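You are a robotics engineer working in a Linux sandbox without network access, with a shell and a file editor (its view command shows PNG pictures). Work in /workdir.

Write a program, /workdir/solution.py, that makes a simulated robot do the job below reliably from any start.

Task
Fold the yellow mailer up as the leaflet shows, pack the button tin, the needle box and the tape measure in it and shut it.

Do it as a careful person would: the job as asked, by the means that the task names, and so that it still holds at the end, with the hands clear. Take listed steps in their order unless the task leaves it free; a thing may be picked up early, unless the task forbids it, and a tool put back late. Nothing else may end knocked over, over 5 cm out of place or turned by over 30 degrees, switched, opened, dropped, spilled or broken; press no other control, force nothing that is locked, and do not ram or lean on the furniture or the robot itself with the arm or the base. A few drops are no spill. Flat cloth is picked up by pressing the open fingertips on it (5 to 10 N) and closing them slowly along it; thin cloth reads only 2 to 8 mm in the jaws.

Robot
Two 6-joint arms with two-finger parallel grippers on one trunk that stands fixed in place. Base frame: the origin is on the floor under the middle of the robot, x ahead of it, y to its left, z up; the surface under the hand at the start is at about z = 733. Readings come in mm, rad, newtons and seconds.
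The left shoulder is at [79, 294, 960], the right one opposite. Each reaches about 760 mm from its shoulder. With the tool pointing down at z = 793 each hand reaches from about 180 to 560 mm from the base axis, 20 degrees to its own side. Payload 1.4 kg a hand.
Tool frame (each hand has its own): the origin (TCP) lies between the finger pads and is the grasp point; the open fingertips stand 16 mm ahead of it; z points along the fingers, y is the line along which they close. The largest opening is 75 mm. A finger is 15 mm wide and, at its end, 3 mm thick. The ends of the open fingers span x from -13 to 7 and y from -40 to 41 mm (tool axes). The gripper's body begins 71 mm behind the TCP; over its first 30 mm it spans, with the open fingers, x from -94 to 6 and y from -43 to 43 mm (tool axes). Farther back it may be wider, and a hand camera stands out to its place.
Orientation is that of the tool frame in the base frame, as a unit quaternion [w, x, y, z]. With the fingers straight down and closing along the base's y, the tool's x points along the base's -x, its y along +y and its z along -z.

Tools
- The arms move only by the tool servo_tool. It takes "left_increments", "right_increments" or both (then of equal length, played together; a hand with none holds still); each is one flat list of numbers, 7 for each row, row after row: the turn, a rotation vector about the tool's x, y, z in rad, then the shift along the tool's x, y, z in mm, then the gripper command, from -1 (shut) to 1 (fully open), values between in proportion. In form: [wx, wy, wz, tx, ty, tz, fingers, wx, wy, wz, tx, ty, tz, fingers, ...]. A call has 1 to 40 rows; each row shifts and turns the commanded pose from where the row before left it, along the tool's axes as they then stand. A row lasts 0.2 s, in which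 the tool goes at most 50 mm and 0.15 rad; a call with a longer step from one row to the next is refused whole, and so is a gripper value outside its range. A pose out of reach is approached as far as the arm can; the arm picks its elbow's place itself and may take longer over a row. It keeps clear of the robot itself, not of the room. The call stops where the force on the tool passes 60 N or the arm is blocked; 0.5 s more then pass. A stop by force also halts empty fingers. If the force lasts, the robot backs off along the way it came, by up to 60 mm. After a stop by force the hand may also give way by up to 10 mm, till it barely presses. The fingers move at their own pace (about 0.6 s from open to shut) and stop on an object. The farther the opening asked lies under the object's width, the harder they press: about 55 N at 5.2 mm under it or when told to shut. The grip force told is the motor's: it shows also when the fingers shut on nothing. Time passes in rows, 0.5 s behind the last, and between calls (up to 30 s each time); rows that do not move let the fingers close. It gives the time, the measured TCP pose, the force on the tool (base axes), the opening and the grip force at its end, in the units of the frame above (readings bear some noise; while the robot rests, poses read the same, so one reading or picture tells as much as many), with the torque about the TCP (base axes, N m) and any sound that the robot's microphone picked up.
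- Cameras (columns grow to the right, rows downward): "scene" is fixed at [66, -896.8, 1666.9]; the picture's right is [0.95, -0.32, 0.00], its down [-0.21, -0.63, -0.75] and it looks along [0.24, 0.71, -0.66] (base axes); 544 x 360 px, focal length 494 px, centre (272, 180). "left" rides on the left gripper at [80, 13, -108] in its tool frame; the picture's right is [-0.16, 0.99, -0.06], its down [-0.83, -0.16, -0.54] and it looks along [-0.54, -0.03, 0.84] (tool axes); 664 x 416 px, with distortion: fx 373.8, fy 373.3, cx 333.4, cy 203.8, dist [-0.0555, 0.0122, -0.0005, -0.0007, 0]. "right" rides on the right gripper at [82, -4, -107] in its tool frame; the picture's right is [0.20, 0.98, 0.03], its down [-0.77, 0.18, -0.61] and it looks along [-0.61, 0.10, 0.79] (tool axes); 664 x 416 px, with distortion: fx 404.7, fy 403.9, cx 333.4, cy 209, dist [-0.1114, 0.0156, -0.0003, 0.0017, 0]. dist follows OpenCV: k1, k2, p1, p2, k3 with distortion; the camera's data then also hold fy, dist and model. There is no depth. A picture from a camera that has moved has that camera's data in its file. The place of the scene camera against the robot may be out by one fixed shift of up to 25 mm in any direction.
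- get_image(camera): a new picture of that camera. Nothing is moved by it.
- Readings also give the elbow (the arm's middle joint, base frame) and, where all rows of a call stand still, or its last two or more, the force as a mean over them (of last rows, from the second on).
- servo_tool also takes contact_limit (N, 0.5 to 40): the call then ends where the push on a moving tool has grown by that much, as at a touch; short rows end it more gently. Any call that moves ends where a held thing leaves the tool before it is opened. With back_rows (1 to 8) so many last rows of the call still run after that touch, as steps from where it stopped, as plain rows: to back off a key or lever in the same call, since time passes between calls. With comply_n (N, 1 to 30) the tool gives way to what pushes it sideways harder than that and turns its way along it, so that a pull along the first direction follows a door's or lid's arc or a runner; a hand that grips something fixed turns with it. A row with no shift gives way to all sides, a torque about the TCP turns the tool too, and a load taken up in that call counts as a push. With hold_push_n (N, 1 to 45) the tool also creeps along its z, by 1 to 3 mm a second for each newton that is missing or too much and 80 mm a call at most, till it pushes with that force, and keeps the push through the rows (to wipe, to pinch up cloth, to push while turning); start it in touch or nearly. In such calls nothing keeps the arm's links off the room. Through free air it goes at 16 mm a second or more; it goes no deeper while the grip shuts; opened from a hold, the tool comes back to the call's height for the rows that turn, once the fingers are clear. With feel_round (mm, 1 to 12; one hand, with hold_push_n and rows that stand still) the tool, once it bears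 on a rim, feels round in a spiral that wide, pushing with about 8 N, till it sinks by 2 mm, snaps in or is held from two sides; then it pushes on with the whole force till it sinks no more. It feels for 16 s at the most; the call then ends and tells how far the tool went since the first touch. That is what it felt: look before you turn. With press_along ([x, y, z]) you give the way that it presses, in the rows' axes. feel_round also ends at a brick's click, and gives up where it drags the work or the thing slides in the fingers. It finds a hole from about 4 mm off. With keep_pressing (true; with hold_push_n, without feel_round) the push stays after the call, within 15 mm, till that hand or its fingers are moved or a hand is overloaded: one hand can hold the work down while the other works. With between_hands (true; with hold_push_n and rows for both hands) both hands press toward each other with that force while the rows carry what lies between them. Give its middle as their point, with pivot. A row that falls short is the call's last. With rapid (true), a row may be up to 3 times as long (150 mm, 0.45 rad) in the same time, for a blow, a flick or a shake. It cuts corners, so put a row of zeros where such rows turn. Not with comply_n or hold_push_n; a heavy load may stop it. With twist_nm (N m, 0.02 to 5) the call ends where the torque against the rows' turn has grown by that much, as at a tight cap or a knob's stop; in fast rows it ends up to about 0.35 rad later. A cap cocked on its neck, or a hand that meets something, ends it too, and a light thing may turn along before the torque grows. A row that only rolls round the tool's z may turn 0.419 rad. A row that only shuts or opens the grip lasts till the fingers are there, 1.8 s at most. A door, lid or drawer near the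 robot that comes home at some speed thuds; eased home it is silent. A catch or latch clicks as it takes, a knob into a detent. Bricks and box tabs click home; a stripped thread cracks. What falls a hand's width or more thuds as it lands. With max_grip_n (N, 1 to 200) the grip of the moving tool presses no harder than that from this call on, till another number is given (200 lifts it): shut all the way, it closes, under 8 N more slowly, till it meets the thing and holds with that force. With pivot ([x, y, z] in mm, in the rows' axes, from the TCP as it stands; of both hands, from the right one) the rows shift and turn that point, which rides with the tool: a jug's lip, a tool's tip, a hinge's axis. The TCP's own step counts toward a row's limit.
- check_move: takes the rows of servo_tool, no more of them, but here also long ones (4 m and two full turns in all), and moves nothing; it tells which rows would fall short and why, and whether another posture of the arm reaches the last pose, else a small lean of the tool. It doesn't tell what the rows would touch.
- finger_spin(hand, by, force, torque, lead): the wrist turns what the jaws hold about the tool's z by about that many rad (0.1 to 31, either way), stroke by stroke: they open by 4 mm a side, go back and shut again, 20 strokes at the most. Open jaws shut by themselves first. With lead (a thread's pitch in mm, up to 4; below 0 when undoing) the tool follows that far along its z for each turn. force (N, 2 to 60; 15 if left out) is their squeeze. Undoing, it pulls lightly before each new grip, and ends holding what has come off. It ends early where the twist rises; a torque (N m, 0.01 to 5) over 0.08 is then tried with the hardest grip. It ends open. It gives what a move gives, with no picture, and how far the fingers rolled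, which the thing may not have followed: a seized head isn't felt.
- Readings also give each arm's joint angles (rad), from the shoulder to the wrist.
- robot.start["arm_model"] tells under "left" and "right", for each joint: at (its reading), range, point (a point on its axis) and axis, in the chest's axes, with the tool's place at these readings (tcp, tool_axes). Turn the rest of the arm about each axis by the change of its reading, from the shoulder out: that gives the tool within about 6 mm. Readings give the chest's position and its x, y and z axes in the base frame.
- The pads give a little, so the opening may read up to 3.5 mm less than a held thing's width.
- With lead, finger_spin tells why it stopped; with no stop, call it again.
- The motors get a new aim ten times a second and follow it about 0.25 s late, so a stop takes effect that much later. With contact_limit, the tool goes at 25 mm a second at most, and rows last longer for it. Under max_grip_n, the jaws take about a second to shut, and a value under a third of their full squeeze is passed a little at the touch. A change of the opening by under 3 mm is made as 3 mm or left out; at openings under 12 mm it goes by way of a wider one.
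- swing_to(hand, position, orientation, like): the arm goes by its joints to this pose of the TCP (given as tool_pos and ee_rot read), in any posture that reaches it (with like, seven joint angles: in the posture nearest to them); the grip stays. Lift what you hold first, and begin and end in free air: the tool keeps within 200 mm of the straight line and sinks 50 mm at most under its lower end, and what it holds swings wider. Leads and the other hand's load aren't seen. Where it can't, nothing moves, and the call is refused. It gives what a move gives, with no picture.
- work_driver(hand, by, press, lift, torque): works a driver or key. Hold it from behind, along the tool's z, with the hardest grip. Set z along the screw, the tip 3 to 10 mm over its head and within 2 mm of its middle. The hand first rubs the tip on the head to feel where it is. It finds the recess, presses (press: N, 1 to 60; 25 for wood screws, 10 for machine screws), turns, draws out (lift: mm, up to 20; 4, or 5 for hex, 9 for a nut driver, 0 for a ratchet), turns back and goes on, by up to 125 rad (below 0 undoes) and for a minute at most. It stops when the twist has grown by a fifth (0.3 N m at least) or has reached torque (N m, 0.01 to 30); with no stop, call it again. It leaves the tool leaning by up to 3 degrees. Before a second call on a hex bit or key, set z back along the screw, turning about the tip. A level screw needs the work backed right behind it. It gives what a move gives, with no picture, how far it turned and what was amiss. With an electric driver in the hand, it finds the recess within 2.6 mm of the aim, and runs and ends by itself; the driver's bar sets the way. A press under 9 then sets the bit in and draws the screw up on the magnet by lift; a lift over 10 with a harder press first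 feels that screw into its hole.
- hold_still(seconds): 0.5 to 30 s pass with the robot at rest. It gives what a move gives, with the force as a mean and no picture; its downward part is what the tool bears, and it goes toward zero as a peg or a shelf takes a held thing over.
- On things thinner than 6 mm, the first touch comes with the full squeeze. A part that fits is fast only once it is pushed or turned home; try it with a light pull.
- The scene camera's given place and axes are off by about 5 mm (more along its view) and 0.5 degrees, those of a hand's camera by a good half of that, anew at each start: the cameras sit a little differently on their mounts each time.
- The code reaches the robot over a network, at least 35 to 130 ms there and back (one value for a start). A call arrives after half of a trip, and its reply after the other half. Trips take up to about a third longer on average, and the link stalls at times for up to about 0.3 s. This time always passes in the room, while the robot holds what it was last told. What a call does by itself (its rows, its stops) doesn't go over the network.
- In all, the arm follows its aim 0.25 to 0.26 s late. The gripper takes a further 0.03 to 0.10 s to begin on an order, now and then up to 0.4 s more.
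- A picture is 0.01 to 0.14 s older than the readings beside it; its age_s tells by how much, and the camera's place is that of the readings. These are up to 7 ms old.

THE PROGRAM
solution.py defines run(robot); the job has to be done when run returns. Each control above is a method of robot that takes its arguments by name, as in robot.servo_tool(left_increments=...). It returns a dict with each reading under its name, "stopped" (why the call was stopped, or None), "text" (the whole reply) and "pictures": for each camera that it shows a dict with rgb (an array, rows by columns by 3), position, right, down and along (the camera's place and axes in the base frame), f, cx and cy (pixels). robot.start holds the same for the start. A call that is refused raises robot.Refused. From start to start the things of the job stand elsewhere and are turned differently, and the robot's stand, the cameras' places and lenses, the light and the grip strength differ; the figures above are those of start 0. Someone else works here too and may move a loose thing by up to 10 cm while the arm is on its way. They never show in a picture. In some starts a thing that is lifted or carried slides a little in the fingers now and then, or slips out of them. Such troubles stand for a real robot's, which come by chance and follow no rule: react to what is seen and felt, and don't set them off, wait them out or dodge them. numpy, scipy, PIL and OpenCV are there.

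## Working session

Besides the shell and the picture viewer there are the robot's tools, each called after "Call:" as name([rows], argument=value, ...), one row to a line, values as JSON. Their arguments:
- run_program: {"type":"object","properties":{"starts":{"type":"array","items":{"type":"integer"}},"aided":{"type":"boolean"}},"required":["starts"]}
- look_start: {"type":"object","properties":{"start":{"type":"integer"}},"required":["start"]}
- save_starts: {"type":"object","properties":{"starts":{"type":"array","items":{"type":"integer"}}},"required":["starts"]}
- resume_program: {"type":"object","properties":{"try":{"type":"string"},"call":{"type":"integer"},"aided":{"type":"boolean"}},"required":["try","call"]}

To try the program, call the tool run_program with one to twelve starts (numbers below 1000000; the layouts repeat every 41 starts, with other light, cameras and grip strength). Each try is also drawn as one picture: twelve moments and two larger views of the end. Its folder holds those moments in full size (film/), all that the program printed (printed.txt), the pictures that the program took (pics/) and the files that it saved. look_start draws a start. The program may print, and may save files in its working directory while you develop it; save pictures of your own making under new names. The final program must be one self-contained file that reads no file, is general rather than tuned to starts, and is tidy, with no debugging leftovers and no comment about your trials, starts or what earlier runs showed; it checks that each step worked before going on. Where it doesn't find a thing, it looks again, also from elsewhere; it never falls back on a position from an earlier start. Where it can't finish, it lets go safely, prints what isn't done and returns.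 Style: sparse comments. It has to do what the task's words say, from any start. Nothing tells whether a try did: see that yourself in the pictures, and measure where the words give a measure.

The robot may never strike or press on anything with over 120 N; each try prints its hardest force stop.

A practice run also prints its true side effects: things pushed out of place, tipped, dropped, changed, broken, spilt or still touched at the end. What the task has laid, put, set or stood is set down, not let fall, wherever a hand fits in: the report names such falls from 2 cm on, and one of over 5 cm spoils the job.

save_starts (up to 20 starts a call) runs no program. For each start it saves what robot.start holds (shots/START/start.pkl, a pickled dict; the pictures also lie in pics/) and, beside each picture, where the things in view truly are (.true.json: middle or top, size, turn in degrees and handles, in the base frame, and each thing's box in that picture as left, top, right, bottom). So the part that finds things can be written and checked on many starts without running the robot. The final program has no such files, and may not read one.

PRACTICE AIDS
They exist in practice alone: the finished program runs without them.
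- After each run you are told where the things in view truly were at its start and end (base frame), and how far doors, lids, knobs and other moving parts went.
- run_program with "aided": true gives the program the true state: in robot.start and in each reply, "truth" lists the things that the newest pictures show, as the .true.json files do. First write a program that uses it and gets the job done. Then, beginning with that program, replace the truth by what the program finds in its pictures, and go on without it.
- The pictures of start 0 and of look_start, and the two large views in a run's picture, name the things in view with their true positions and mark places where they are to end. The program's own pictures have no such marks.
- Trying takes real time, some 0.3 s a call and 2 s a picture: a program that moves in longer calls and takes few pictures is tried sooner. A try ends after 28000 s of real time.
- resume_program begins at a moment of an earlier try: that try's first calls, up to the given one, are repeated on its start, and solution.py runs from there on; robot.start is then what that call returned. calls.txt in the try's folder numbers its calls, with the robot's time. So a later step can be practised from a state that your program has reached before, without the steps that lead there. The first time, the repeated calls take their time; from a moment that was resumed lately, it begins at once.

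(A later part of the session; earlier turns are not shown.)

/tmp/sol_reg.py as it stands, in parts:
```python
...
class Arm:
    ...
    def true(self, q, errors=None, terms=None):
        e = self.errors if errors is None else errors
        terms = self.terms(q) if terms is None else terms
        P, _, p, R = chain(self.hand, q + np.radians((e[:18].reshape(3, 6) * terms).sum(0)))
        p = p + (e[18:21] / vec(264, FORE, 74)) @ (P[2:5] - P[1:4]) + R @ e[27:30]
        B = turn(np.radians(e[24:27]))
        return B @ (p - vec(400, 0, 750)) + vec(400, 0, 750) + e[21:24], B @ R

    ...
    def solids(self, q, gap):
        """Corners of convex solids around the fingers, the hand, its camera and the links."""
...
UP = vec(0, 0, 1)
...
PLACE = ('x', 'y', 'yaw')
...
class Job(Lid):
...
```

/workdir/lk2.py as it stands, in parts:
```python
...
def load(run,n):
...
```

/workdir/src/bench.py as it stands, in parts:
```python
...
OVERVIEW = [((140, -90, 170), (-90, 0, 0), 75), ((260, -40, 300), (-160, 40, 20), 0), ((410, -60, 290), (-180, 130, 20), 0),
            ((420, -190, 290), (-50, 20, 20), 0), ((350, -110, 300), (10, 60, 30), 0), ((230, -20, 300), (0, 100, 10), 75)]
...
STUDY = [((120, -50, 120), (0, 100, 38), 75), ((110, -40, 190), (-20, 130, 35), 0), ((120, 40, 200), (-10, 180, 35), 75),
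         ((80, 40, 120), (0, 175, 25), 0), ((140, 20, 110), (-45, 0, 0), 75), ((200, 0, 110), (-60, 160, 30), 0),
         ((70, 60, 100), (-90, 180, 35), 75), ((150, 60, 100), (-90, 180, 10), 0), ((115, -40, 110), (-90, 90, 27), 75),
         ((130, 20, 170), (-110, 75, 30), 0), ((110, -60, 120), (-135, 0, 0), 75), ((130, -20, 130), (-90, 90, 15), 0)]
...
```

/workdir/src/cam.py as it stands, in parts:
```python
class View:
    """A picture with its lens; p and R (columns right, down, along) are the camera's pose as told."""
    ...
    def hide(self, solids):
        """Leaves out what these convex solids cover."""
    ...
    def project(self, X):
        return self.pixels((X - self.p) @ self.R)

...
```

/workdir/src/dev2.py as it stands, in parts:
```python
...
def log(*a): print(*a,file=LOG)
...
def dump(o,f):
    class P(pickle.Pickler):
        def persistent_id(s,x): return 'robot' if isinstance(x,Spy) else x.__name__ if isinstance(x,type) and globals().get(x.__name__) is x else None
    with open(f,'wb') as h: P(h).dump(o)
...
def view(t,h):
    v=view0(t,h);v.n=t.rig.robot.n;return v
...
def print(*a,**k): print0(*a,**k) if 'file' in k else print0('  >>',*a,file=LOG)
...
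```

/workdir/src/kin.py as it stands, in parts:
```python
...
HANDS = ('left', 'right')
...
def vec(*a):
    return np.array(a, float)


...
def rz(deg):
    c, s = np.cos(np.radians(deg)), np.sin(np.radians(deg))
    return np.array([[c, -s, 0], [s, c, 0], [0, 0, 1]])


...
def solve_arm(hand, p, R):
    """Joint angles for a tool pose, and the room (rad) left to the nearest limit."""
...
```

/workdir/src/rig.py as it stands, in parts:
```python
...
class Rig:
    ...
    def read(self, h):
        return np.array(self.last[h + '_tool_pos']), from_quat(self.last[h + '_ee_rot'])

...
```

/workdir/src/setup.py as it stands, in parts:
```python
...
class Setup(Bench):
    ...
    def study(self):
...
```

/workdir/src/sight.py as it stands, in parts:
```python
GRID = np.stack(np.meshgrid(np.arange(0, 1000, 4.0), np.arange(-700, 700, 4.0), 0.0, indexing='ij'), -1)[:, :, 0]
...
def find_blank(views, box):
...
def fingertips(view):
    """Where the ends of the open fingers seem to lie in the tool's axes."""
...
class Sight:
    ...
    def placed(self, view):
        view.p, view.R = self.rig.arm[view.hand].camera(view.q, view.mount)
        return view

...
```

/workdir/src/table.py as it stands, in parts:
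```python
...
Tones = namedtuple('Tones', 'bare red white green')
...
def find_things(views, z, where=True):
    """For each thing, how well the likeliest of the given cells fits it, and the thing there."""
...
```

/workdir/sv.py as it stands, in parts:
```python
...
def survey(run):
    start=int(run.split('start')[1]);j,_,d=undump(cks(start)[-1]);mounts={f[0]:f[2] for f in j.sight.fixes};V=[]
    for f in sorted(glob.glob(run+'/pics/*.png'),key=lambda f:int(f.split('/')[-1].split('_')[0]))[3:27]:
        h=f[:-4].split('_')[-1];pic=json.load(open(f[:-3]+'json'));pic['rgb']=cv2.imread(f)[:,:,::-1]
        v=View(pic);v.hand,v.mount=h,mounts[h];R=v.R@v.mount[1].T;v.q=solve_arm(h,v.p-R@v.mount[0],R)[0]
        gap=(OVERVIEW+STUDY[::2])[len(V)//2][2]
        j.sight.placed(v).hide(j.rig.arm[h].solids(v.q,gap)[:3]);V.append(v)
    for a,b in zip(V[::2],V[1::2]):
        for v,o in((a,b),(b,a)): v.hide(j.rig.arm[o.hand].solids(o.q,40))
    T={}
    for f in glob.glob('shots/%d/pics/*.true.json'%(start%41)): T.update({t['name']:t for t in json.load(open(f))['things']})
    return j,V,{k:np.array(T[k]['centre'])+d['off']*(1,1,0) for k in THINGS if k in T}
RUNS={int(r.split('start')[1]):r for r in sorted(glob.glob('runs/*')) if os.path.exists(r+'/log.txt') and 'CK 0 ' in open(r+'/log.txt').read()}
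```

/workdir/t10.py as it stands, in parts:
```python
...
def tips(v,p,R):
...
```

```bash
cd /workdir && cat ckl.py; sed -n 1,233p src/rig.py; df -h /workdir | tail -1; free -g | head -2
```

```text
import pickle,os,sys
src=open('solution.py').read();exec(src.split('import pickle')[0])
def undump(f):
    class U(pickle.Unpickler):
        def persistent_load(s,x): return None if x=='robot' else globals()[x]
    return U(open(f,'rb')).load()
def cks(start): return sorted(('ck2/'+k for k in os.listdir('ck2') if k.split('_')[0]==str(start)),key=os.path.getmtime)


TIP = vec(0, 0, 16)


class Trouble(Exception):
    pass


class Pose:
    """Where a hand's fingertips (midway between them) are, its axes, its opening and the force it exerts."""

    def __init__(self, p, R, gap=0.0, push=(0, 0, 0)):
        self.p, self.R, self.gap, self.push = np.array(p, float), R, float(gap), np.array(push, float)

    def moved(self, d=(0, 0, 0), gap=None, push=(0, 0, 0)):
        return Pose(self.p + d, self.R, self.gap if gap is None else gap, push)

    def lowest(self):
        return self.p[2] - abs(self.R[2, :2]) @ (6, self.gap / 2)

    def toward(self, other, t):
        return Pose(self.p + t * (other.p - self.p), self.R @ turn(t * turn_of(self.R.T @ other.R)),
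                    self.gap + t * (other.gap - self.gap), self.push + t * (other.push - self.push))


def stance(camera, toward=0.0, tilt=0.0):
    """Tool axes: upright with the camera at this bearing, then tilted to point toward a bearing."""
    return rz(toward) @ ry(-tilt) @ rz(camera + 180 - toward) @ DOWN


class Rig:
    """Moves both hands through true poses."""

    def __init__(self, robot):
        self.robot, self.last = robot, robot.start
        self.arm = {h: Arm(h) for h in HANDS}
        self.sent, self.aim, self.q, self.lead = {h: self.read(h) for h in HANDS}, {}, {}, {}
        self.clicks, self.carried, self.adrift, self.chest = 0, {}, set(), 166
        for h in HANDS:
            self.adopt(h, self.last[h + '_opening'])

    def read(self, h):
        return np.array(self.last[h + '_tool_pos']), from_quat(self.last[h + '_ee_rot'])

    def angles(self, h):
        """The joint angles, with the flex under load that the motors don't see."""
        q = solve_arm(h, *self.read(h))[0]
        return q - FLEX * (solve_arm(h, *self.sent[h])[0] - self.lead[h] - q)

    def at(self, h):
        p, R = self.arm[h].true(self.angles(h))
        return Pose(p + R @ TIP, R, self.last[h + '_opening'])

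    def holds(self):
        return all(self.last[h + '_opening'] > 0.75 * width and self.last[h + '_grasp_force'] > 0.35
                   for h, width in self.carried.items())

    def adopt(self, h, gap):
        self.lead[h] = np.zeros(6)
        self.q[h], self.aim[h] = self.angles(h), self.at(h).moved(gap=gap)

    def rebase(self, h):
        p, R = self.arm[h].true(self.q[h])
        self.aim[h] = Pose(p + R @ TIP, R, self.aim[h].gap)

    def joints(self, h, pose):
        return self.arm[h].joints(pose.p - pose.R @ TIP, pose.R)

    def crowding(self, h, q, gap):
        """How far the hand and forearm come into the space kept free before the robot's chest."""
        solids = self.arm[h].solids(q, gap)
        corners = np.concatenate([*solids[:2], solids[2] + (16, 0, 0), solids[3], *solids[-2:]])
        return np.max(self.chest - corners[corners[:, 2] < 915, 0], initial=0)

    def reaches(self, h, *poses):
        for pose in poses:
            q, room = self.joints(h, pose)
            if room < 0.1 or self.crowding(h, q, pose.gap):
                return False
        return True

    def command(self, h, pose):
        q, room = self.joints(h, pose)
        if room < 0.005:
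            raise Trouble('the %s hand cannot reach %s' % (h, pose.p.round()))
        # The command leads each joint by its friction.
        lead = self.lead[h]
        self.lead[h] = np.clip(lead + 3 * (q - self.q[h]), np.minimum(lead, -DRAG), np.maximum(lead, DRAG))
        self.lead[h] += (np.clip(self.lead[h], -DRAG, DRAG) - self.lead[h]) * np.minimum(1, 10 * abs(q - self.q[h]))
        P, A, p, R = chain(h, q)
        wind = np.cross(A, p + R @ TIP - P) @ pose.push / STIFFNESS
        self.aim[h], self.q[h] = pose, q
        return Pose(*chain(h, q + self.lead[h] + wind)[2:], pose.gap)

    def row(self, h, pose):
        """The step to a pose. It is rounded here, so that rounding on the way to the robot cannot add up."""
        p, R = self.sent[h]
        spin, shift = np.round(turn_of(R.T @ pose.R), 3), np.round(R.T @ (pose.p - p), 1)
        self.sent[h] = p + R @ shift, R @ turn(spin)
        return [*spin, *shift, np.clip(pose.gap / 37.5 - 1, -1, 1)]

    def paced(self, orders):
        """The same orders, with steps put in where they lie more than a row apart."""
        steps = {h: [Pose(*self.sent[h])] for h in orders}
        for poses in zip(*orders.values()):
            legs = {h: (steps[h][-1], pose) for h, pose in zip(orders, poses)}
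            n = int(max(max(np.linalg.norm(b.p - a.p) / 48, np.linalg.norm(turn_of(a.R.T @ b.R)) / 0.145)
                        for a, b in legs.values())) + 1
            for h, (a, b) in legs.items():
                steps[h] += [a.toward(b, (k + 1) / n).moved(gap=b.gap) for k in range(n)]
        return {h: poses[1:] for h, poses in steps.items()}

    def send(self, orders, options):
        """Plays the first of these orders; gives those that are left."""
        orders, sent, done = self.paced(orders), dict(self.sent), 40
        idle = {h: self.read(h) for h in HANDS if h not in orders}
        rows = {h + '_increments': [float(x) for pose in poses[:done] for x in self.row(h, pose)]
                for h, poses in orders.items()}
        try:
            self.hear(self.robot.servo_tool(**rows, **options))
        except self.robot.Refused as why:
            self.sent = sent
            raise Trouble(str(why))
        stopped, short = self.last['stopped'], re.search(r'(left|right) hand out of reach.*?row\D*(\d+)', self.last['text'])
        if short and not stopped:
            for h, poses in orders.items():
                before, last = [Pose(*sent[h]), *poses][int(short[2]) - 1:][:2]
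                end = before.toward(last, 0.5 if h == short[1] else 1)
                self.sent[h] = end.p, end.R
            self.adrift |= set(orders)
            self.chest += 10 * ("robot's body" in self.last['text'] and np.linalg.norm(self.aim[short[1]].push) < 8)
            raise Trouble('the %s hand fell short' % short[1])
        if stopped:
            self.sent, self.adrift = {h: idle.get(h, self.read(h)) for h in HANDS}, set(HANDS)
            if not self.holds() or 'left the tool' not in stopped:
                raise Trouble('a move was cut short: %s' % stopped)
            # A stop also takes the push off the hand that holds the work.
            done = int(stopped.split('row')[1].split()[0])
            count = max(map(len, orders.values()))
            orders = {h: orders.get(h, [Pose(*sent[h], self.aim[h].gap)] * count) for h in HANDS}
            orders = {h: poses + poses[-1:] for h, poses in orders.items()}
        return {h: poses[done:] for h, poses in orders.items()}

    def play(self, paths, **options):
        gaps = {h: self.aim[h].gap for h in HANDS}
        try:
            orders = {h: [self.command(h, pose) for pose in path] for h, path in paths.items()}
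            while all(orders.values()):
                orders = self.send(orders, options)
        except Trouble:
            for h in self.adrift.union(paths):
                self.adopt(h, gaps[h] if h in self.carried or not gaps[h] else self.last[h + '_opening'])
            raise

    def resync(self, h):
        """After a stop the command is known only roughly. It lies midway between the rests reached from two sides."""
        self.adrift.discard(h)
        q, rests = solve_arm(h, *self.sent[h])[0], []
        for swing in (0.025, -0.025):
            self.send({h: [Pose(*chain(h, q + k * swing)[2:], self.aim[h].gap) for k in (1, 1, 0.5, 0, 0)]}, {})
            rests.append(solve_arm(h, *self.read(h))[0])
        self.sent[h], self.lead[h] = chain(h, np.mean(rests, axis=0))[2:], DRAG.copy()

    def hear(self, reply):
        self.last = reply
        self.clicks += reply['text'].count('click')

    def picture(self, h):
        reply = self.robot.get_image(camera=h)
        self.clicks += reply['text'].count('click')
        return reply['pictures'][h]

    def wait(self, seconds):
        self.hear(self.robot.hold_still(seconds=seconds))

    def go(self, ways, speed=120.0, rest=0, **options):
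        """Takes each named hand through its poses, in step with the other."""
        ways = {h: [w] if isinstance(w, Pose) else list(w) for h, w in ways.items()}
        paths = {h: [self.aim[h]] for h in ways}
        for i in range(max(map(len, ways.values()))):
            legs = {h: (paths[h][-1], w[min(i, len(w) - 1)]) for h, w in ways.items()}
            n = max(max(np.linalg.norm(b.p - a.p) / (0.2 * speed), np.linalg.norm(turn_of(a.R.T @ b.R)) / 0.125,
                        abs(b.gap - a.gap) / 25, np.linalg.norm(b.push - a.push) / 4, 1) for a, b in legs.values())
            n = int(np.ceil(n - 1e-6))
            for h, (a, b) in legs.items():
                paths[h] += [a.toward(b, (k + 1) / n) for k in range(n)]
        self.play({h: p[1:] + p[-1:] * rest for h, p in paths.items()}, **options)

    def detour(self, h, goal):
        """Poses on the way along which the joints turn evenly to a goal."""
        end = self.joints(h, goal)[0]
        way = np.linspace(self.q[h], end, 2 + int(5 * abs(end - self.q[h]).max()))[1:-1]
        return [Pose(p + R @ TIP + (self.crowding(h, q, goal.gap), 0, 0), R, goal.gap)
                for q, (p, R) in zip(way, map(self.arm[h].true, way))] + [goal]

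    def settle(self, *hands, within=0.8):
        """Trims the commands of hands in free air till they stand where they should."""
        for _ in range(4):
            off = [h for h in hands if np.linalg.norm(self.at(h).p - self.aim[h].p) > within]
            if not off:
                return
            for h in off:
                self.lead[h] = np.clip(self.lead[h] + self.q[h] - self.angles(h), -3 * DRAG, 3 * DRAG)
            self.play({h: [self.aim[h]] for h in off})

    def give(self, h, pose):
        """The matrix that tells how far (mm) the fingertips yield to a force."""
        P, A, p, R = chain(h, self.joints(h, pose)[0])
        levers = np.cross(A, p + R @ TIP - P)
        return levers.T / STIFFNESS @ levers

    def bear(self, h, steps, force=0.0, most=12.0, speed=70.0):
        """Follows (pose, way) steps against a resistance, pushing along each way as hard as it takes."""
        for i, (pose, way) in enumerate(steps + steps[-1:] * 4):
            self.go({h: pose.moved(push=pose.push + force * way)}, speed)
            lag = (pose.p - self.at(h).p) @ way
            if i >= len(steps) - 1 and (abs(lag) < 1.2 or force >= most):
                break
            force = np.clip(force + lag / (way @ self.give(h, pose) @ way), 0, most)
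        return force

    def follow(self, ways, most=11.0):
        """Keeps the fingertips to these poses, whichever way a light load pushes them."""
        push, count = {h: self.aim[h].push for h in ways}, max(map(len, ways.values()))
        for i in range(count + 4):
            self.go({h: way[min(i, len(way) - 1)].moved(push=push[h]) for h, way in ways.items()}, 40)
            lags = {h: self.aim[h].p - self.at(h).p for h in ways}
            if i >= count - 1 and max(map(np.linalg.norm, lags.values())) < 2:
                break
            for h, lag in lags.items():
                push[h] = push[h] + np.linalg.solve(self.give(h, self.aim[h]) + 0.5 * np.eye(3), lag)
                push[h] *= most / max(most, np.linalg.norm(push[h]))
/dev/vda        252G   18G   64G  22% /
               total        used        free      shared  buff/cache   available
Mem:               3           0           3           0           0           3
```

```bash
cd /workdir && cat > sv2.py <<'E'
from sv import *
import types
def mk(run):
    start=int(run.split('start')[1]);st=pickle.load(open('shots/%d/start.pkl'%start,'rb'))
    j=Job(types.SimpleNamespace(start=st));j.rig.robot=None;V=[];mounts={}
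    for h in HANDS:
        v=View(st['pictures'][h]);p,R=j.rig.read(h);mounts[h]=(R.T@(v.p-p),R.T@v.R)
    for f in sorted(glob.glob(run+'/pics/*.png'),key=lambda f:int(f.split('/')[-1].split('_')[0]))[3:27]:
        h=f[:-4].split('_')[-1];pic=json.load(open(f[:-3]+'json'));pic['rgb']=cv2.imread(f)[:,:,::-1]
        v=View(pic);v.hand,v.mount=h,mounts[h];R=v.R@v.mount[1].T;v.q=solve_arm(h,v.p-R@v.mount[0],R)[0]
        gap=(OVERVIEW+STUDY[::2])[len(V)//2][2]
        j.sight.placed(v).hide(j.rig.arm[h].solids(v.q,gap)[:3]);V.append(v)
        if gap>74: j.sight.tips[h].append(fingertips(v))
    for a,b in zip(V[::2],V[1::2]):
        for v,o in((a,b),(b,a)): v.hide(j.rig.arm[o.hand].solids(o.q,40))
    sc,blank=find_blank(V[:12],j.box);j.box=j.sight.study(V,blank)
    T={}
    for f in glob.glob('shots/%d/pics/*.true.json'%(start)): T.update({t['name']:t for t in json.load(open(f))['things']})
    m=T['yellow mailer'];off=vec(*(j.box[k] for k in PLACE))-(*m['centre'][:2],m['yaw']);print(start,off)
    j.rig.last={k:v for k,v in st.items() if k!='pictures'}
    class P(pickle.Pickler):
        def persistent_id(s,x): return x.__name__ if isinstance(x,type) and globals().get(x.__name__) is x else None
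    P(open('ck2/%d_0_0_0_0_0_0_0.pkl'%start,'wb')).dump((j,1,dict(off=off)))
if __name__=='__main__':
    for r in sys.argv[1:]: mk('runs/'+r)
E
python3 sv2.py 153_start42 153_start56
cat > ds.py <<'E'
# cache of placed survey views -> ds/START.pkl
from sv import *
os.makedirs('ds',exist_ok=True)
RUNS.update({42:'runs/153_start42',56:'runs/153_start56'})
for s,run in sorted(RUNS.items()):
    if os.path.exists('ds/%d.pkl'%s) or int(run[5:8])<60: continue
    try: j,V,T=survey(run)
    except Exception as e: print(s,run,repr(e)[:80]);continue
    fs=sorted(glob.glob(run+'/pics/*.png'),key=lambda f:int(f.split('/')[-1].split('_')[0]))[3:27]
    pickle.dump(dict(z=j.box['z'],T=T,run=run,tints=j.sight.tints,V=[(f,v.hand,v.p,v.R,np.packbits(v.free>0)) for f,v in zip(fs,V)]),open('ds/%d.pkl'%s,'wb'))
print(sorted(int(f[:-4]) for f in os.listdir('ds')))
E
time python3 ds.py
```

```text
42 [-7.7   4.82  1.45]
56 [ -7.4  -10.63  -0.6 ]
[0, 1, 2, 3, 4, 5, 6, 7, 8, 9, 10, 11, 12, 13, 14, 15, 16, 17, 18, 19, 20, 21, 22, 23, 24, 25, 26, 27, 28, 29, 30, 31, 32, 33, 34, 35, 36, 37, 38, 39, 40, 41, 42, 43, 44, 45, 46, 48, 49, 52, 53, 54, 55, 56, 57, 59, 60, 61, 63, 64, 65, 66, 67, 69, 70, 72, 74, 75, 76, 77, 79, 80, 81, 82, 83, 84, 85, 86, 87, 88, 89, 90, 93, 97, 100, 104, 105, 106, 107, 110, 117]
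real	1m43.816s
user	1m36.335s
sys	0m2.058s
```

```bash
cd /workdir && cat > dl.py <<'E'
import pickle,os,sys,json,glob
exec(''.join(open(f'src/{k}.py').read() for k in 'kin cam arm box rig track sight table'.split()))
np.set_printoptions(precision=2,suppress=True,linewidth=200)
STARTS=sorted(int(f[:-4]) for f in os.listdir('ds'))
def load(s):
    d=pickle.load(open('ds/%d.pkl'%s,'rb'));V=[]
    for f,h,p,R,free in d['V']:
        pic=json.load(open(f[:-3]+'json'));pic['rgb']=cv2.imread(f)[:,:,::-1]
        v=View(pic);v.hand,v.p,v.R=h,p,R;v.free=np.unpackbits(free).reshape(v.h,v.w).astype('f4');v.hide([]);V.append(v)
    return V,d['z'],d['T']
E
cat > c1.py <<'E'
from dl import *
out={}
for s in STARTS[int(sys.argv[1])::2]:
    V,z,T=load(s);F=find_things(V,z);o=dict(score={k:(F[k][0],np.linalg.norm((F[k][1].p-T[k])[:2]) if k in T else -1) for k in F},P={k:F[k][1] for k in F})
    t=F['tape measure'][1].p if F['tape measure'][0]>.45 else vec(*T['tape measure'][:2],z)
    rows=[]
    for v in V:
        uv, seen = v.project(GRID[80:155:2, ::2] + z * UP);col, row = uv[seen].astype(int).T
        level = np.log(cv2.GaussianBlur(v.smooth, (0, 0), 1) + 12)
        table = level[row, col][(v.free[row, col] > 0) & (v.card[row, col] == 0)]
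        if len(table)<=30: continue
        def ring(r,h):
            uv,seen=v.project(np.array([t+r*rz(a)[0]+h*UP for a in range(0,360,10)]))
            c,w=uv[seen].astype(int).T;ok=v.free[w,c]>0
            return np.median(level[w,c][ok],0) if ok.sum()>30 else None
        a,b=ring(15,19.5),ring(55,0)
        if a is not None and b is not None: rows.append(np.r_[np.median(table,0),a,b])
    o['rows']=np.array(rows);out[s]=o
pickle.dump({s:{**o,'P':{k:t.__dict__ for k,t in o['P'].items()}} for s,o in out.items()},open('c1_%s.pkl'%sys.argv[1],'wb'))
E
(python3 c1.py 0 & python3 c1.py 1; wait); python3 - <<'E'
import pickle,numpy as np
np.set_printoptions(precision=2,suppress=True,linewidth=200)
D={**pickle.load(open('c1_0.pkl','rb')),**pickle.load(open('c1_1.pkl','rb'))}
for k in ('needle box','button tin','tape measure'):
    print(k,[(s,round(float(o['score'][k][0]),2),int(o['score'][k][1])) for s,o in sorted(D.items(),key=lambda x:x[1]['score'][k][0])[:10]],'median',np.median([o['score'][k][0] for o in D.values()]))
for s,o in sorted(D.items(),key=lambda x:x[1]['score']['tape measure'][0])[:12]:
    r=o['rows'];d=r[:,3:6]-r[:,:3];print(s,np.exp(np.median(r,0)).round()-12,'light',d.mean(1),'r-b',d[:,0]-d[:,2])
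M=np.array([np.median(o['rows'],0) for o in D.values()]);d=M[:,3:6]-M[:,:3]
q=[0,2,10,50,90,98,100]
for n,x in dict(light=d.mean(1),r=d[:,0],g=d[:,1],b=d[:,2],rb=d[:,0]-d[:,2],gb=d[:,1]-d[:,2],rg=d[:,0]-d[:,1],table_rb=M[:,0]-M[:,2],table_gb=M[:,1]-M[:,2],tape_rb=M[:,3]-M[:,5],tape_gb=M[:,4]-M[:,5]).items(): print(n,np.percentile(x,q))
E
```

```text
needle box [(40, 0.49, 12), (29, 0.59, 10), (57, 0.61, 5), (31, 0.62, 17), (76, 0.64, -1), (10, 0.64, 9), (56, 0.65, 6), (100, 0.67, 17), (39, 0.69, 26), (59, 0.7, 20)] median 0.9056037269015605
button tin [(59, 0.51, 4), (100, 0.56, 1), (18, 0.59, 1), (57, 0.62, 3), (48, 0.66, 6), (49, 0.67, 3), (90, 0.68, 3), (1, 0.69, 6), (89, 0.69, 7), (42, 0.7, 9)] median 0.8359430190981018
tape measure [(42, 0.2, 9), (56, 0.35, 9), (24, 0.39, 9), (107, 0.45, 6), (52, 0.64, 1), (15, 0.64, 15), (25, 0.66, 5), (31, 0.66, 10), (38, 0.67, 9), (11, 0.71, 3)] median 0.9021620519918735
42 [161. 197. 199. 232. 223. 218. 162. 196. 198.] light [0.22 0.18 0.19 0.13] r-b [0.24 0.25 0.24 0.24]
56 [136. 158. 192. 218. 209. 205. 126. 150. 181.] light [0.28 0.29 0.25 0.23 0.32] r-b [0.33 0.34 0.32 0.37 0.33]
24 [122. 156. 206. 214. 206. 219. 121. 156. 206.] light [0.33 0.23] r-b [0.45 0.47]
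107 [108. 149. 181. 207. 219. 206. 104. 136. 169.] light [0.33 0.34 0.47 0.31 0.4  0.4  0.22 0.33] r-b [0.49 0.53 0.5  0.44 0.41 0.5  0.48 0.52]
52 [ 94. 113. 148. 230. 224. 222. 102. 119. 154.] light [0.56 0.6  0.67] r-b [0.49 0.41 0.47]
15 [105. 127. 160. 214. 230. 233.  97. 123. 156.] light [0.53 0.51 0.45 0.54 0.55 0.48] r-b [0.39 0.44 0.46 0.34 0.32 0.32]
25 [126. 147. 185. 254. 252. 250. 126. 147. 184.] light [0.48 0.42 0.48 0.43 0.32 0.5  0.54 0.46] r-b [0.4  0.36 0.36 0.33 0.33 0.36 0.35 0.41]
31 [137. 158. 175. 228. 216. 211. 124. 146. 165.] light [0.32 0.32 0.32] r-b [0.3  0.3  0.31]
38 [116. 156. 171. 230. 220. 206. 124. 142. 144.] light [0.41 0.45 0.29 0.33] r-b [0.44 0.48 0.44 0.46]
11 [111. 122. 156. 251. 245. 248. 126. 136. 170.] light [0.52 0.62 0.61] r-b [0.31 0.33 0.38]
66 [ 91. 126. 178. 228. 208. 218.  88. 118. 167.] light [0.48 0.46 0.51 0.53 0.57 0.49] r-b [0.63 0.71 0.56 0.63 0.58 0.71]
33 [ 98. 124. 138. 190. 160. 167.  92. 110. 133.] light [ 0.26  0.29 -0.09  0.49  0.53] r-b [ 0.65  0.49 -0.01  0.5   0.4 ]
light [0.14 0.24 0.37 0.55 0.67 0.75 0.78]
r [0.29 0.42 0.58 0.77 0.91 0.99 1.06]
g [0.11 0.21 0.34 0.52 0.67 0.72 0.75]
b [0.02 0.06 0.18 0.36 0.49 0.56 0.63]
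rb [0.21 0.23 0.29 0.4  0.49 0.57 0.65]
gb [0.03 0.04 0.06 0.14 0.24 0.27 0.34]
rg [0.11 0.12 0.17 0.24 0.36 0.39 0.44]
table_rb [-0.63 -0.57 -0.47 -0.36 -0.23 -0.17 -0.12]
table_gb [-0.39 -0.28 -0.24 -0.12 -0.06 -0.01  0.01]
tape_rb [-0.08 -0.05 -0.02  0.03  0.1   0.14  0.3 ]
tape_gb [-0.08 -0.05 -0.03  0.01  0.06  0.09  0.11]
```

```bash
cd /workdir && cat > c2.py <<'E'
import dl
from dl import *
D={**pickle.load(open('c1_0.pkl','rb')),**pickle.load(open('c1_1.pkl','rb'))}
def mk(lo,ad):
    def tones(view, z):
        uv, seen = view.project(GRID[80:155:2, ::2] + z * UP)
        col, row = uv[seen].astype(int).T
        level = np.log(cv2.GaussianBlur(view.smooth, (0, 0), 1) + 12)
        table = level[row, col][(view.free[row, col] > 0) & (view.card[row, col] == 0)]
        table=np.median(table if len(table) > 30 else level[view.votes.repeat(2, 0).repeat(2, 1) < 0], 0)
        r, g, b = cv2.split(level - table)
        pale=np.clip(0.02+0.5*(table[2]-table[0]),0.11,0.17) if ad else .17
        warm, light = r - g, (r + g + b) / 3
        l=lo(table) if callable(lo) else lo
        white = (light > l) & (g - b < 0.42) & (warm < 0.5) & (r - b > pale-.02)
        red = (warm > 0.5 + 0.4 * np.maximum(g - b, 0)) & (level[..., 0] - level[..., 1] > 0.4)
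        bare = (r - b < pale) & (abs(g - b) < 0.17) & (abs(light + 0.15) < 0.65)
        return Tones(bare, red, white, (g - b > 0.22) & (warm < 0.08))
    return tones
VAR={'old':mk(.3,0),'.1':mk(.1,1),'head':mk(lambda t:np.clip(.45*(np.log(255)-t.mean()),.08,.3),1)}
out={}
for s in STARTS[int(sys.argv[1])::2]:
    V,z,T=load(s);P=D[s]['P']
    for k,f in VAR.items():
        memo={}
        dl.tones=lambda v,z:memo[id(v)] if id(v) in memo else memo.setdefault(id(v),f(v,z))
        pv=dl.plan_view;got=[]
        dl.plan_view=lambda *a:got[0] if got else got.append(pv(*a)) or got[0]
        F=find_things(V,z)
        for n in F:
            G=find_things(V,z,np.linalg.norm((GRID-P[n]['p'])[...,:2],axis=2)>45)[n]
            out[k,n,s]=(F[n][0],np.linalg.norm(F[n][1].p-P[n]['p']),G[0],*G[1].p[:2])
        dl.plan_view=pv
pickle.dump(out,open('c2_%s.pkl'%sys.argv[1],'wb'))
E
cat > c2r.py <<'E'
import pickle,numpy as np
D={**pickle.load(open('c2_0.pkl','rb')),**pickle.load(open('c2_1.pkl','rb'))}
for n in ('needle box','button tin','tape measure'):
  for k in dict.fromkeys(x[0] for x in D):
    R={s:v for (a,b,s),v in D.items() if (a,b)==(k,n)}
    print(n,k,'low',*['%d:%.2f'%(s,R[s][0]) for s in sorted(R,key=lambda s:R[s][0])[:6]],'| false',*['%d:%.2f'%(s,R[s][2]) for s in sorted(R,key=lambda s:-R[s][2])[:6]],'| margin',*['%d:%.2f'%(s,R[s][0]-R[s][2]) for s in sorted(R,key=lambda s:R[s][0]-R[s][2])[:4]],'| off',[s for s in R if R[s][1]>9])
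E
time (OMP_NUM_THREADS=1 python3 c2.py 0 & OMP_NUM_THREADS=1 python3 c2.py 1; wait); python3 c2r.py
```

```text
needle box old low 40:0.49 29:0.59 57:0.61 31:0.62 76:0.64 10:0.64 | false 4:0.66 32:0.65 86:0.65 75:0.61 80:0.60 45:0.59 | margin 40:0.18 39:0.18 86:0.19 30:0.22 | off []
needle box .1 low 39:0.84 40:0.85 56:0.87 31:0.90 23:0.92 61:0.93 | false 32:0.72 90:0.70 4:0.69 34:0.69 86:0.68 75:0.66 | margin 39:0.26 90:0.29 56:0.39 32:0.40 | off [24, 38, 40, 89, 100, 107, 23, 25, 48, 59, 64, 66, 110]
needle box head low 40:0.63 39:0.75 30:0.75 59:0.77 57:0.77 10:0.78 | false 4:0.66 86:0.65 32:0.65 75:0.61 34:0.60 45:0.60 | margin 39:0.20 86:0.21 30:0.23 40:0.26 | off [24, 40, 89, 100, 107, 25, 66, 110]
button tin old low 59:0.51 100:0.56 18:0.59 57:0.62 48:0.66 49:0.67 | false 45:0.30 87:0.27 7:0.27 36:0.27 86:0.26 37:0.26 | margin 59:0.28 100:0.35 18:0.36 48:0.42 | off []
button tin .1 low 18:0.59 59:0.61 100:0.62 48:0.66 49:0.67 90:0.68 | false 45:0.30 87:0.27 7:0.27 36:0.27 86:0.26 37:0.26 | margin 18:0.36 59:0.38 100:0.41 48:0.42 | off []
button tin head low 59:0.58 18:0.59 100:0.61 57:0.63 49:0.67 48:0.68 | false 45:0.30 87:0.27 7:0.27 36:0.27 86:0.26 37:0.26 | margin 59:0.35 18:0.36 100:0.40 48:0.44 | off []
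tape measure old low 42:0.20 56:0.35 24:0.39 107:0.45 52:0.64 15:0.64 | false 30:0.70 46:0.49 5:0.48 41:0.47 65:0.47 7:0.46 | margin 56:0.07 42:0.09 24:0.21 30:0.22 | off []
tape measure .1 low 15:0.62 24:0.68 33:0.75 26:0.76 106:0.79 88:0.83 | false 30:0.69 57:0.69 5:0.56 100:0.54 35:0.54 65:0.54 | margin 24:0.20 30:0.20 57:0.21 106:0.27 | off []
tape measure head low 24:0.61 107:0.63 15:0.65 52:0.69 33:0.75 106:0.78 | false 30:0.70 5:0.54 46:0.49 41:0.47 65:0.47 77:0.47 | margin 30:0.21 24:0.22 106:0.33 107:0.36 | off []
real	7m34.284s
user	14m27.834s
sys	0m5.712s
```

```bash
cd /workdir && sed -n '/^CK 6 /,/^CK 7 /p' runs/153_start46/log.txt | cut -c1-200 | head -40; echo ......; sed -n '/^CK 12 /,$p' runs/153_start46/log.txt | cut -c1-170 | head -70
```

```text
CK 6 start_front -1 call 357
 361  531s look_round 702 0.88: f=21~21 box(424,-4,-88) err(-1,-2,0)
  ! 362 ["right hand out of reach, approached as far as the arm can: row 19 (row 19: the arm would meet the robot's body; short by 6.0 mm and 0.0 rad)"]
  >> trouble: the right hand fell short
  ! 363 ["right hand out of reach, approached as far as the arm can: row 1 (row 1: the arm would meet the robot's body; short by 4.0 mm and 0.0 rad)"]
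  ! 366 ["right hand out of reach, approached as far as the arm can: row 3 (row 3: the arm would meet the robot's body; short by 17.0 mm and 0.0 rad)"]
  ! 369 ["right hand out of reach, approached as far as the arm can: row 1 (row 1: the arm would meet the robot's body; short by 8.0 mm and 0.0 rad)"]
      resync right (5,0,-7) (0,0,0)
 379  556s look_round 722 0.89: f=21~21 box(424,-3,-88) err(-1,-1,0)
  ! 380 ["right hand out of reach, approached as far as the arm can: row 19 (row 19: the arm would meet the robot's body; short by 7.0 mm and 0.0 rad)"]
  >> trouble: the right hand fell short
  ! 381 ["right hand out of reach, approached as far as the arm can: row 1 (row 1: the arm would meet the robot's body; short by 4.0 mm and 0.017 rad)"]
  ! 384 ["right hand out of reach, approached as far as the arm can: row 3 (row 3: the arm would meet the robot's body; short by 17.0 mm and 0.0 rad)"]
      resync right (5,0,-6) (0,0,0)
 397  581s look_round 713 0.88: f=21~21 box(424,-3,-88) err(-2,-1,0)
      bear 12.0
 418  623s look_round 736 0.78: f=85~84 b=~41 RfE=-9 LfE=-9 box(428,-5,-88) err(2,-1,0)
 420  627s raise_front: box(428,-5,-88) err(2,-1,0)
CK 7 raise_front 1 call 420
......
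CK 12 pack button tin call 715
 719 1115s look_round 843 0.86: box(416,-5,-89) err(3,-1,0)
 723   needle box (398,482,726) seen (393,482,721,31) true(384,482,735,-149,0)
 727   needle box (393,482,721) seen (394,482,723,29) true(384,482,735,-149,0)
 763   needle box (399,485,721) seen (397,486,721,28) true(388,485,735,-150,0)
 768 1180s look_round 799 0.81: box(415,-4,-89) err(3,0,0)
 772   needle box (397,486,721) seen (397,485,721,28) true(388,485,735,-150,0)
 776   needle box (397,485,721) seen (399,485,723,28) true(388,485,735,-150,0)
 811   needle box (400,485,721) seen (397,483,721,29) true(388,484,735,-150,0)
 816 1244s look_round 844 0.85: box(416,-4,-89) err(3,0,0)
 820   needle box (397,483,721) seen (397,484,721,30) true(388,484,735,-150,0)
 824   needle box (397,484,721) seen (397,484,723,29) true(388,484,735,-150,0)
 852   needle box (401,485,721) seen (399,486,721,28) true(390,486,735,-151,0)
 857 1296s look_round 797 0.81: box(415,-5,-89) err(3,-1,0)
 861   needle box (399,486,721) seen (399,487,721,28) true(390,486,735,-151,0)
 865   needle box (399,487,721) seen (403,487,723,28) true(390,486,735,-151,0)
 896   needle box (402,486,721) seen (401,485,721,29) true(392,485,735,-150,0)
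 901 1357s look_round 822 0.83: box(415,-5,-89) err(3,-1,0)
 905   needle box (401,485,721) seen (402,487,721,28) true(392,485,735,-150,0)
 909   needle box (402,487,721) seen (402,485,723,27) true(392,485,735,-150,0)
 944   needle box (399,484,721) seen (399,485,721,29) true(390,484,735,-150,0)
  >> trouble: the needle box is not in the mailer
 958 1432s look_round 809 0.82: box(415,-4,-89) err(3,0,0)
 962   needle box (399,485,721) seen (399,486,721,29) true(390,484,735,-150,0)
 966   needle box (399,486,721) seen (404,486,723,27) true(390,484,735,-150,0)
 996   needle box (399,486,721) seen (395,483,721,28) true(385,483,735,-151,0)
1001 1491s look_round 803 0.82: box(415,-5,-89) err(3,-1,0)
1005   needle box (395,483,721) seen (396,484,721,28) true(385,483,735,-151,0)
1009   needle box (396,484,721) seen (401,484,722,24) true(385,483,735,-151,0)
1041   needle box (400,486,721) seen (398,485,721,28) true(388,484,735,-150,0)
1046 1548s look_round 793 0.80: box(415,-5,-89) err(2,-1,0)
1050   needle box (398,485,721) seen (397,484,721,28) true(388,484,735,-150,0)
1054   needle box (397,484,721) seen (402,484,723,28) true(388,484,735,-150,0)
1087   needle box (400,485,721) seen (396,484,721,28) true(387,484,735,-150,0)
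1092 1605s look_round 800 0.81: box(415,-5,-89) err(3,-1,0)
1096   needle box (396,484,721) seen (396,484,721,29) true(387,484,735,-150,0)
1100   needle box (396,484,721) seen (398,484,723,29) true(387,484,735,-150,0)
1135   needle box (401,486,721) seen (399,484,721,29) true(389,486,735,-150,0)
1140 1664s look_round 802 0.82: box(415,-5,-89) err(2,-1,0)
1144   needle box (399,484,721) seen (399,486,721,29) true(389,486,735,-150,0)
1148   needle box (399,486,721) seen (400,486,723,29) true(389,486,735,-150,0)
1183   needle box (404,485,721) seen (403,486,721,29) true(394,487,735,-150,0)
  >> trouble: the needle box is not in the mailer
1197 1734s look_round 801 0.82: box(415,-4,-89) err(3,0,0)
1201   needle box (403,486,721) seen (403,486,721,28) true(394,487,735,-150,0)
1205   needle box (403,486,721) seen (403,487,723,28) true(394,487,735,-150,0)
1235   needle box (402,487,721) seen (402,485,721,28) true(392,486,735,-150,0)
1240 1794s look_round 793 0.80: box(416,-5,-89) err(3,-1,0)
1244   needle box (402,485,721) seen (402,486,721,28) true(392,486,735,-150,0)
1248   needle box (402,486,721) seen (403,486,723,28) true(392,486,735,-150,0)
1282   needle box (399,485,721) seen (396,483,721,29) true(387,483,735,-150,0)
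1287 1852s look_round 803 0.82: box(415,-5,-89) err(2,-1,0)
1291   needle box (396,483,721) seen (397,483,721,28) true(387,483,735,-150,0)
1295   needle box (397,483,721) seen (400,483,723,27) true(387,483,735,-150,0)
1324   needle box (400,484,721) seen (399,482,721,29) true(389,483,735,-150,0)
1329 1906s look_round 791 0.80: box(415,-5,-89) err(2,-1,0)
1333   needle box (399,482,721) seen (399,483,721,28) true(389,483,735,-150,0)
1337   needle box (399,483,721) seen (400,483,723,28) true(389,483,735,-150,0)
1372   needle box (403,487,721) seen (402,487,721,29) true(392,486,735,-150,0)
1377 1970s look_round 800 0.81: box(415,-4,-89) err(2,0,0)
1381   needle box (402,487,721) seen (403,487,721,28) true(392,486,735,-150,0)
1385   needle box (403,487,721) seen (407,486,723,28) true(392,486,735,-150,0)
1420   needle box (399,486,721) seen (397,484,721,28) true(387,484,735,-151,0)
  >> trouble: the needle box is not in the mailer
FAILED
1433 2039s end: box(415,-4,-89) err(2,0,0)
real 1930s
```

```bash
cd /workdir && cat src/walls.py src/arm.py; grep -l "robot's body" runs/1[3-5]*/log.txt | while read f; do echo $f $(grep -c "robot's body" $f) $(awk '/^CK/{c=$2} /robot.s body/{printf "%s ",c+1}' $f); done
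```

```text
class Walls(Setup):
    """Folds the tray. A crease springs back by about a third, so each is bent well past where it is to stand."""

    def hold(self, s, x, y, axes, gap=0, push=(0, 0, -20)):
        self.lift(s)
        self.go({s: [self.pose(s, (x, y, z), axes, gap) for z in (93, 11)]})
        self.go({s: [self.pose(s, (x, y, 4), axes, gap, push=force) for force in ((0, 0, 0), push * UP, push)]}, 30)

    def crease_back_ear(self, s):
        ear, most = HAND[s] + ' back ear', 148

        def rim(x, z, push=(0, 0, 0), tilt=7, gap=60):
            R = rx(self.box['back'])
            return self.pose(s, vec(0, 59, 1.5) + R @ (x, 22, z - 1.5), (-90, 180, tilt), gap, (1, 0, 0), R @ push)

        def prying(a, force):
            (c, n), lift = cs(a), min(a / 25, 1)
            return rim(95 + 54 * c, 1 + 54 * n, (-force * c - lift * n, 0, lift * c - force * n))

        def face(a, force=0.0):
            (c, n), over = cs(a), np.clip((a - 70) / 50, 0, 1)
            return rim(95 + 36 * c + 1.5 * n, 1.5 + 36 * n - 1.5 * c, (-force * n, 0, force * c), 7 + 15 * over,
                       45 - 10 * over)

        self.find_mailer({ear: (0, 120)})
        self.hold(-s, 28, 81 if self.box['back'] < 5 else 20, (0, 170, 33))
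        for force in (6, 8, 4.5, 7, 9):
            self.go({s: rim(159, 70)})
            self.look([s], {ear: (0, 120)})
            if self.box[ear] < 25:
                self.go({s: rim(154, 8)})
                self.go({s: [rim(153, 0, (0, 0, -2)), rim(149, 0, (-2, 0, -4)), rim(149, 0, (-force, 0, -4))]}, 25)
                self.go({s: [prying(a, force) for a in np.linspace(0, 30, 5)]}, 50, rest=1)
                self.go({s: [rim(130, 28, (-2, 0, 0)), face(70, 2.2)]}, 50)
            else:
                self.go({s: [rim(164 - self.box[ear] / 5, 28), face(70)]}, 60)
            self.go({s: [face(a, 2.2) for a in np.linspace(90, most, 4)]}, 50)
            self.rig.wait(6)
            self.go({s: [face(110), face(80), face(80).moved(50 * UP), rim(159, 90)]}, 70)
            self.look([s], {ear: (0, 120)})
            if self.box[ear] > 85:
                return self.park(-s)
            if self.box[ear] > 50:
                most = min(170, most + (95 - self.box[ear]) / 0.7)
        raise Trouble('the %s does not stand up' % ear)

    def take_ear(self, s, r=19, out=None, lean=3):
        """Pinches a back ear, as a handle for the back wall."""
        (c, n), t = cs(self.box['back']), out or 24 + self.box['back'] / 9
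        for tilt in np.linspace(lean, max(lean, 3), 13):
            pinch = self.pose(s, (95, 59 + r * c - t * n, 1.5 + r * n + t * c), (-90, 90, tilt), 38)
            above = pinch.moved(self.way(s, 0, -self.box['back'] / 3, 60))
            if self.rig.reaches(HAND[s], above, pinch):
                break
        self.go({s: above})
        self.go({s: pinch})
        if not 0.8 < self.grip(s) < 7:
            raise Trouble('the back ear is not in the fingers')
        self.rig.carried[HAND[s]] = 1.1
        return self.aim(s)

    def dwell(self):
        self.rig.wait(5)
        if not self.rig.holds():
            raise Trouble('the back ear has slipped out of the fingers')

    def ready_back(self, least=0, ranges={}):
        """Finds the mailer; creases its back ears again if they have opened, and its back wall if that has sunk."""
        ranges = {**ranges, 'back': (0, 95), **{hand + ' back ear': (30, 120) for hand in HANDS}}
        self.find_mailer(ranges)
        for s in HAND:
            if self.box[HAND[s] + ' back ear'] < 78 and self.box[HAND[s] + ' outer'] < 25:
                self.crease_back_ear(s)
                self.find_mailer(ranges)
        if max(self.box['back'], 0) < least:
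            self.raise_back(-1)
            self.find_mailer(ranges)

    def raise_back(self, s):
        self.ready_back()
        for n in range(7):
            if self.box['back'] > min(39.5, 45 - 2.5 * n):
                return self.park(-s)
            if self.box['back'] > 21 and self.box['x'] < 328:
                self.park(-s)
                self.advance(345)
            if not self.aim(-s).push.any():
                self.hold(-s, 15, 8, (0, 175, 33))
            start, pinch = self.box['back'], self.take_ear(s)
            way = [self.swung(pinch, (0, 59, 1.5), rx(a), rx(start + a) @ vec(0, -0.8, 0.5) * min(a / 5, 4))
                   for a in np.linspace(0, 50, 11)]
            with suppress(Trouble):
                self.go({s: [pose for pose in way if self.rig.reaches(HAND[s], pose)]}, 60)
            self.dwell()
            self.go({s: [self.swung(pinch, (0, 59, 1.5), rx(a)) for a in (35, 17)]}, 60)
            self.let_go(s)
            self.park(s)
            self.look([s], {'back': (0, 90)})
        raise Trouble('the back wall does not stand up')

    def advance(self, x):
        """Carries the mailer ahead by both back ears, to make room between it and the robot."""
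        goal = self.berth(x)
        if goal['x'] - self.box['x'] > 8 or abs(self.box['yaw'] + 90) > 12:
            pinches = {s: self.take_ear(s) for s in HAND}
            shift, twist = origin(goal) - origin(self.box), rz(-90 - self.box['yaw'])
            self.go({s: self.swung(pinch, (0, 0, 0), twist).moved(shift) for s, pinch in pinches.items()}, 40, rest=2)
            self.box = goal
            for s in HAND:
                self.let_go(s)
            self.find_mailer({'back': (10, 90)})

    def start_front(self, s):
        """Holds the front wall down and tips the rest up, so that a finger fits under the wall afterwards."""
        for _ in range(3):
            self.ready_back(30, {'front': (0, 60)})
            if self.box['front'] > 11:
                return
            self.advance(max(WORK + 30, self.table.front + 110))
            self.hold(-s, 10, -90, (0, 170, 33))
            pinch = self.take_ear(s)
            self.go({s: [self.swung(pinch, (0, -59, 1.5), rx(a), rx(a) @ vec(0, -0.4, 0.9) * min(a / 8, 2.3))
                         for a in np.linspace(0, 50, 8)]}, 70)
            self.dwell()
            self.go({s: [self.swung(pinch, (0, -59, 1.5), rx(a)) for a in (35, 20)]}, 60)
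            self.lift(-s, 70)
            self.go({s: pinch}, 60)
            self.let_go(s)
        raise Trouble('the front wall stays flat')

    def raise_front(self, s):
        def face(a, r=44):
            c, n = cs(a)
            axes = 0, np.interp(a, (50, 110), (90, 115)), 38
            return self.pose(s, (22, -59 - r * c - 4 * n, 1.5 + r * n - 4 * c), axes), self.way(s, 0, n, c)

        most = 154
        self.find_mailer({'front': (0, 100)})
        for n in range(4):
            start = self.box['front']
            under = max(8, start - 25)
            self.go({s: [face(under, 62)[0].moved(90 * UP), face(under, 62)[0], face(under + 1, 48)[0]]})
            self.hold(-s, 0, 37, (0, 180, 42), 32, (0, -3, -26))
            self.rig.bear(HAND[s], [face(a) for a in np.linspace(start, most, 8)], 2)
            self.rig.wait(6)
            self.go({s: [face(a)[0] for a in (110, 85, 60)]}, 60)
            self.park(s)
            self.find_mailer({'front': (0, 110), 'back': (10, 90)})
            # A wall that leans out lifts its ears, and the side walls then don't close over them.
            if self.box['front'] > 84 - n:
                return
            if self.box['front'] > 50:
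                most = min(163, most + (87 - self.box['front']) / 0.6)
        raise Trouble('the front wall does not stand up')

    def on_front(self, s, z=25, gap=0, force=0):
        return self.pose(s, (49 + 0.3 * (z - 25), -60.5, z), (0, 180, 34), gap, push=(0, 0, -force))

    def clamp_front(self, s, force):
        self.lift(s)
        self.go({s: [self.on_front(s, 100, 44), self.on_front(s, 25, 44)]})
        if not 0.8 < self.grip(s) < 7:
            raise Trouble('the front wall is not in the fingers')
        self.go({s: self.on_front(s, force=force)})

    def centre_tray(self, ranges={}):
        """Finds the tray, and brings it back before the robot by its front wall if it has strayed."""
        for _ in range(3):
            fit = self.find_mailer(ranges)
            goal = self.berth(max(WORK, self.table.front + 72))
            if self.box['lid'] > 14 or (abs(origin(goal) - origin(self.box)).max() < 13 and abs(self.box['yaw'] + 90) < 5):
                return fit
            s = 1 if self.box['yaw'] + 90 + self.box['y'] / 3 < 0 else -1
            self.clamp_front(s, 0)
            self.box = goal
            self.go({s: self.on_front(s)}, 60, rest=1)
            self.rig.settle(HAND[s], within=3)
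            self.let_go(s)
        return self.find_mailer(ranges)

    def sweep_front_ear(self, s):
        def face(a, force=0.0):
            c, n = cs(a)
            return self.pose(s, (95 + 27 * c + 7 * n, -59.5 + 27 * n - 7 * c, 36), (np.clip(a - 185, -150, -95), 0, 0),
                             push=(-force * n, force * c, 0))

        ear, most = HAND[s] + ' front ear', 139
        self.centre_tray({'front': (50, 110), ear: (-35, 120)})
        self.clamp_front(-s, 18)
        for _ in range(4):
            self.look([s], {'front': (70, 100)})
            start = self.box[ear]
            self.go({s: [face(start - 25).moved(60 * UP), face(start - 25)]})
            self.go({s: [face(a, min((a - start) / 20, 2.5)) for a in np.linspace(start, most, 8)]}, 60)
            self.rig.wait(6)
            self.go({s: [face(110), face(70), face(70).moved(50 * UP)]}, 70)
            self.park(s)
            self.look([s], {ear: (-35, 130)})
            if self.box[ear] > 83:
                return self.let_go(-s)
            if self.box[ear] > 50:
                most = min(165, most + (90 - self.box[ear]) / 0.7)
        raise Trouble('the %s does not stay in' % ear)


# Expected size of an arm's reading errors: joint zeros, gains and sags (deg), link lengths,
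# base shift and lean, tool shift, camera shift and lean.
ERRORS = np.r_[[2.5] * 6, [0.6] * 6, [0.5] * 6, [1.5] * 3, [8] * 3, [0.8] * 3, [1] * 3, [3] * 3, [0.4] * 3]
DRAG = np.radians([0.11, 0.45, 0.42, 0.28, 0.26, 0.26])
STIFFNESS = vec(78, 78, 78, 10.5, 10.5, 10) * 1000
FLEX = vec(0.25, 0.08, 0.08, 0.07, 0.07, 0.12)


class Arm:
    """Relates what an arm's motors read to where its tool truly is."""

    def __init__(self, hand):
        self.hand = hand
        self.errors = np.zeros(len(ERRORS))

    def terms(self, q):
        P, A, _, R = chain(self.hand, q)
        spots = np.array([(P[1] + P[2]) / 2, (P[2] + P[3]) / 2, (P[3] + P[4]) / 2,
                          P[4] + 30 * R[:, 2], P[4] + 80 * R[:, 2]])
        weight = vec(13.7, 9.8, 4.4, 3.9, 6.9) / 1000
        lever = np.array([weight[max(j - 1, 0):] @ (spots[max(j - 1, 0):] - P[j]) for j in range(6)])
        load = (lever[:, 0] * A[:, 1] - lever[:, 1] * A[:, 0]) / vec(1, 8, 6, 1, 1, 1)
        return np.array([np.ones(6), q - vec(0.6, 0.7, 1.5, 0.7, 1.57, 0), load - vec(0, 0.8, 0.8, 0, 0, 0)])

    def true(self, q, errors=None, terms=None):
        e = self.errors if errors is None else errors
        terms = self.terms(q) if terms is None else terms
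        P, _, p, R = chain(self.hand, q + np.radians((e[:18].reshape(3, 6) * terms).sum(0)))
        p = p + (e[18:21] / vec(264, FORE, 74)) @ (P[2:5] - P[1:4]) + R @ e[27:30]
        B = turn(np.radians(e[24:27]))
        return B @ (p - vec(400, 0, 750)) + vec(400, 0, 750) + e[21:24], B @ R

    def joints(self, p, R):
        """The readings at which the tool truly has this pose, and the room to the limits."""
        a, A = p, R
        for _ in range(3):
            b, B = self.true(solve_arm(self.hand, a, A)[0])
            a, A = a + p - b, R @ B.T @ A
        return solve_arm(self.hand, a, A)

    def camera(self, q, mount, errors=None, terms=None):
        e = self.errors if errors is None else errors
        p, R = self.true(q, e, terms)
        return p + R @ (mount[0] + e[30:33]), R @ turn(np.radians(e[33:])) @ mount[1]

    def solids(self, q, gap):
        """Corners of convex solids around the fingers, the hand, its camera and the links."""
        p, R = self.true(q)
        finger = np.array([(x, gap / 2 + y, z) for z, back, thick in ((16, -6, 3), (-32, -50, 20), (-58, -92, 27))
                           for x in (6, back) for y in (0, thick)])
        cube = np.array([(x, y, z) for x in (-1, 1) for y in (-1, 1) for z in (-1, 1)])
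        parts = [finger, finger * (1, -1, 1), cube * (50, 70, 20) + (-44, 0, -79), cube * 15 + (88, 0, -122)]
        P = chain(self.hand, q)[0]
        ends = [*P[1:5], p + R @ vec(-44, 0, -110)]
        ball = np.r_[np.eye(3), -np.eye(3), cube / 3 ** 0.5]
        return [part @ R.T + p for part in parts] + [np.r_[a + 48 * ball, b + 44 * ball] for a, b in zip(ends, ends[1:])]
runs/153_start46/log.txt 7 7 7 7 7 7 7 7
```

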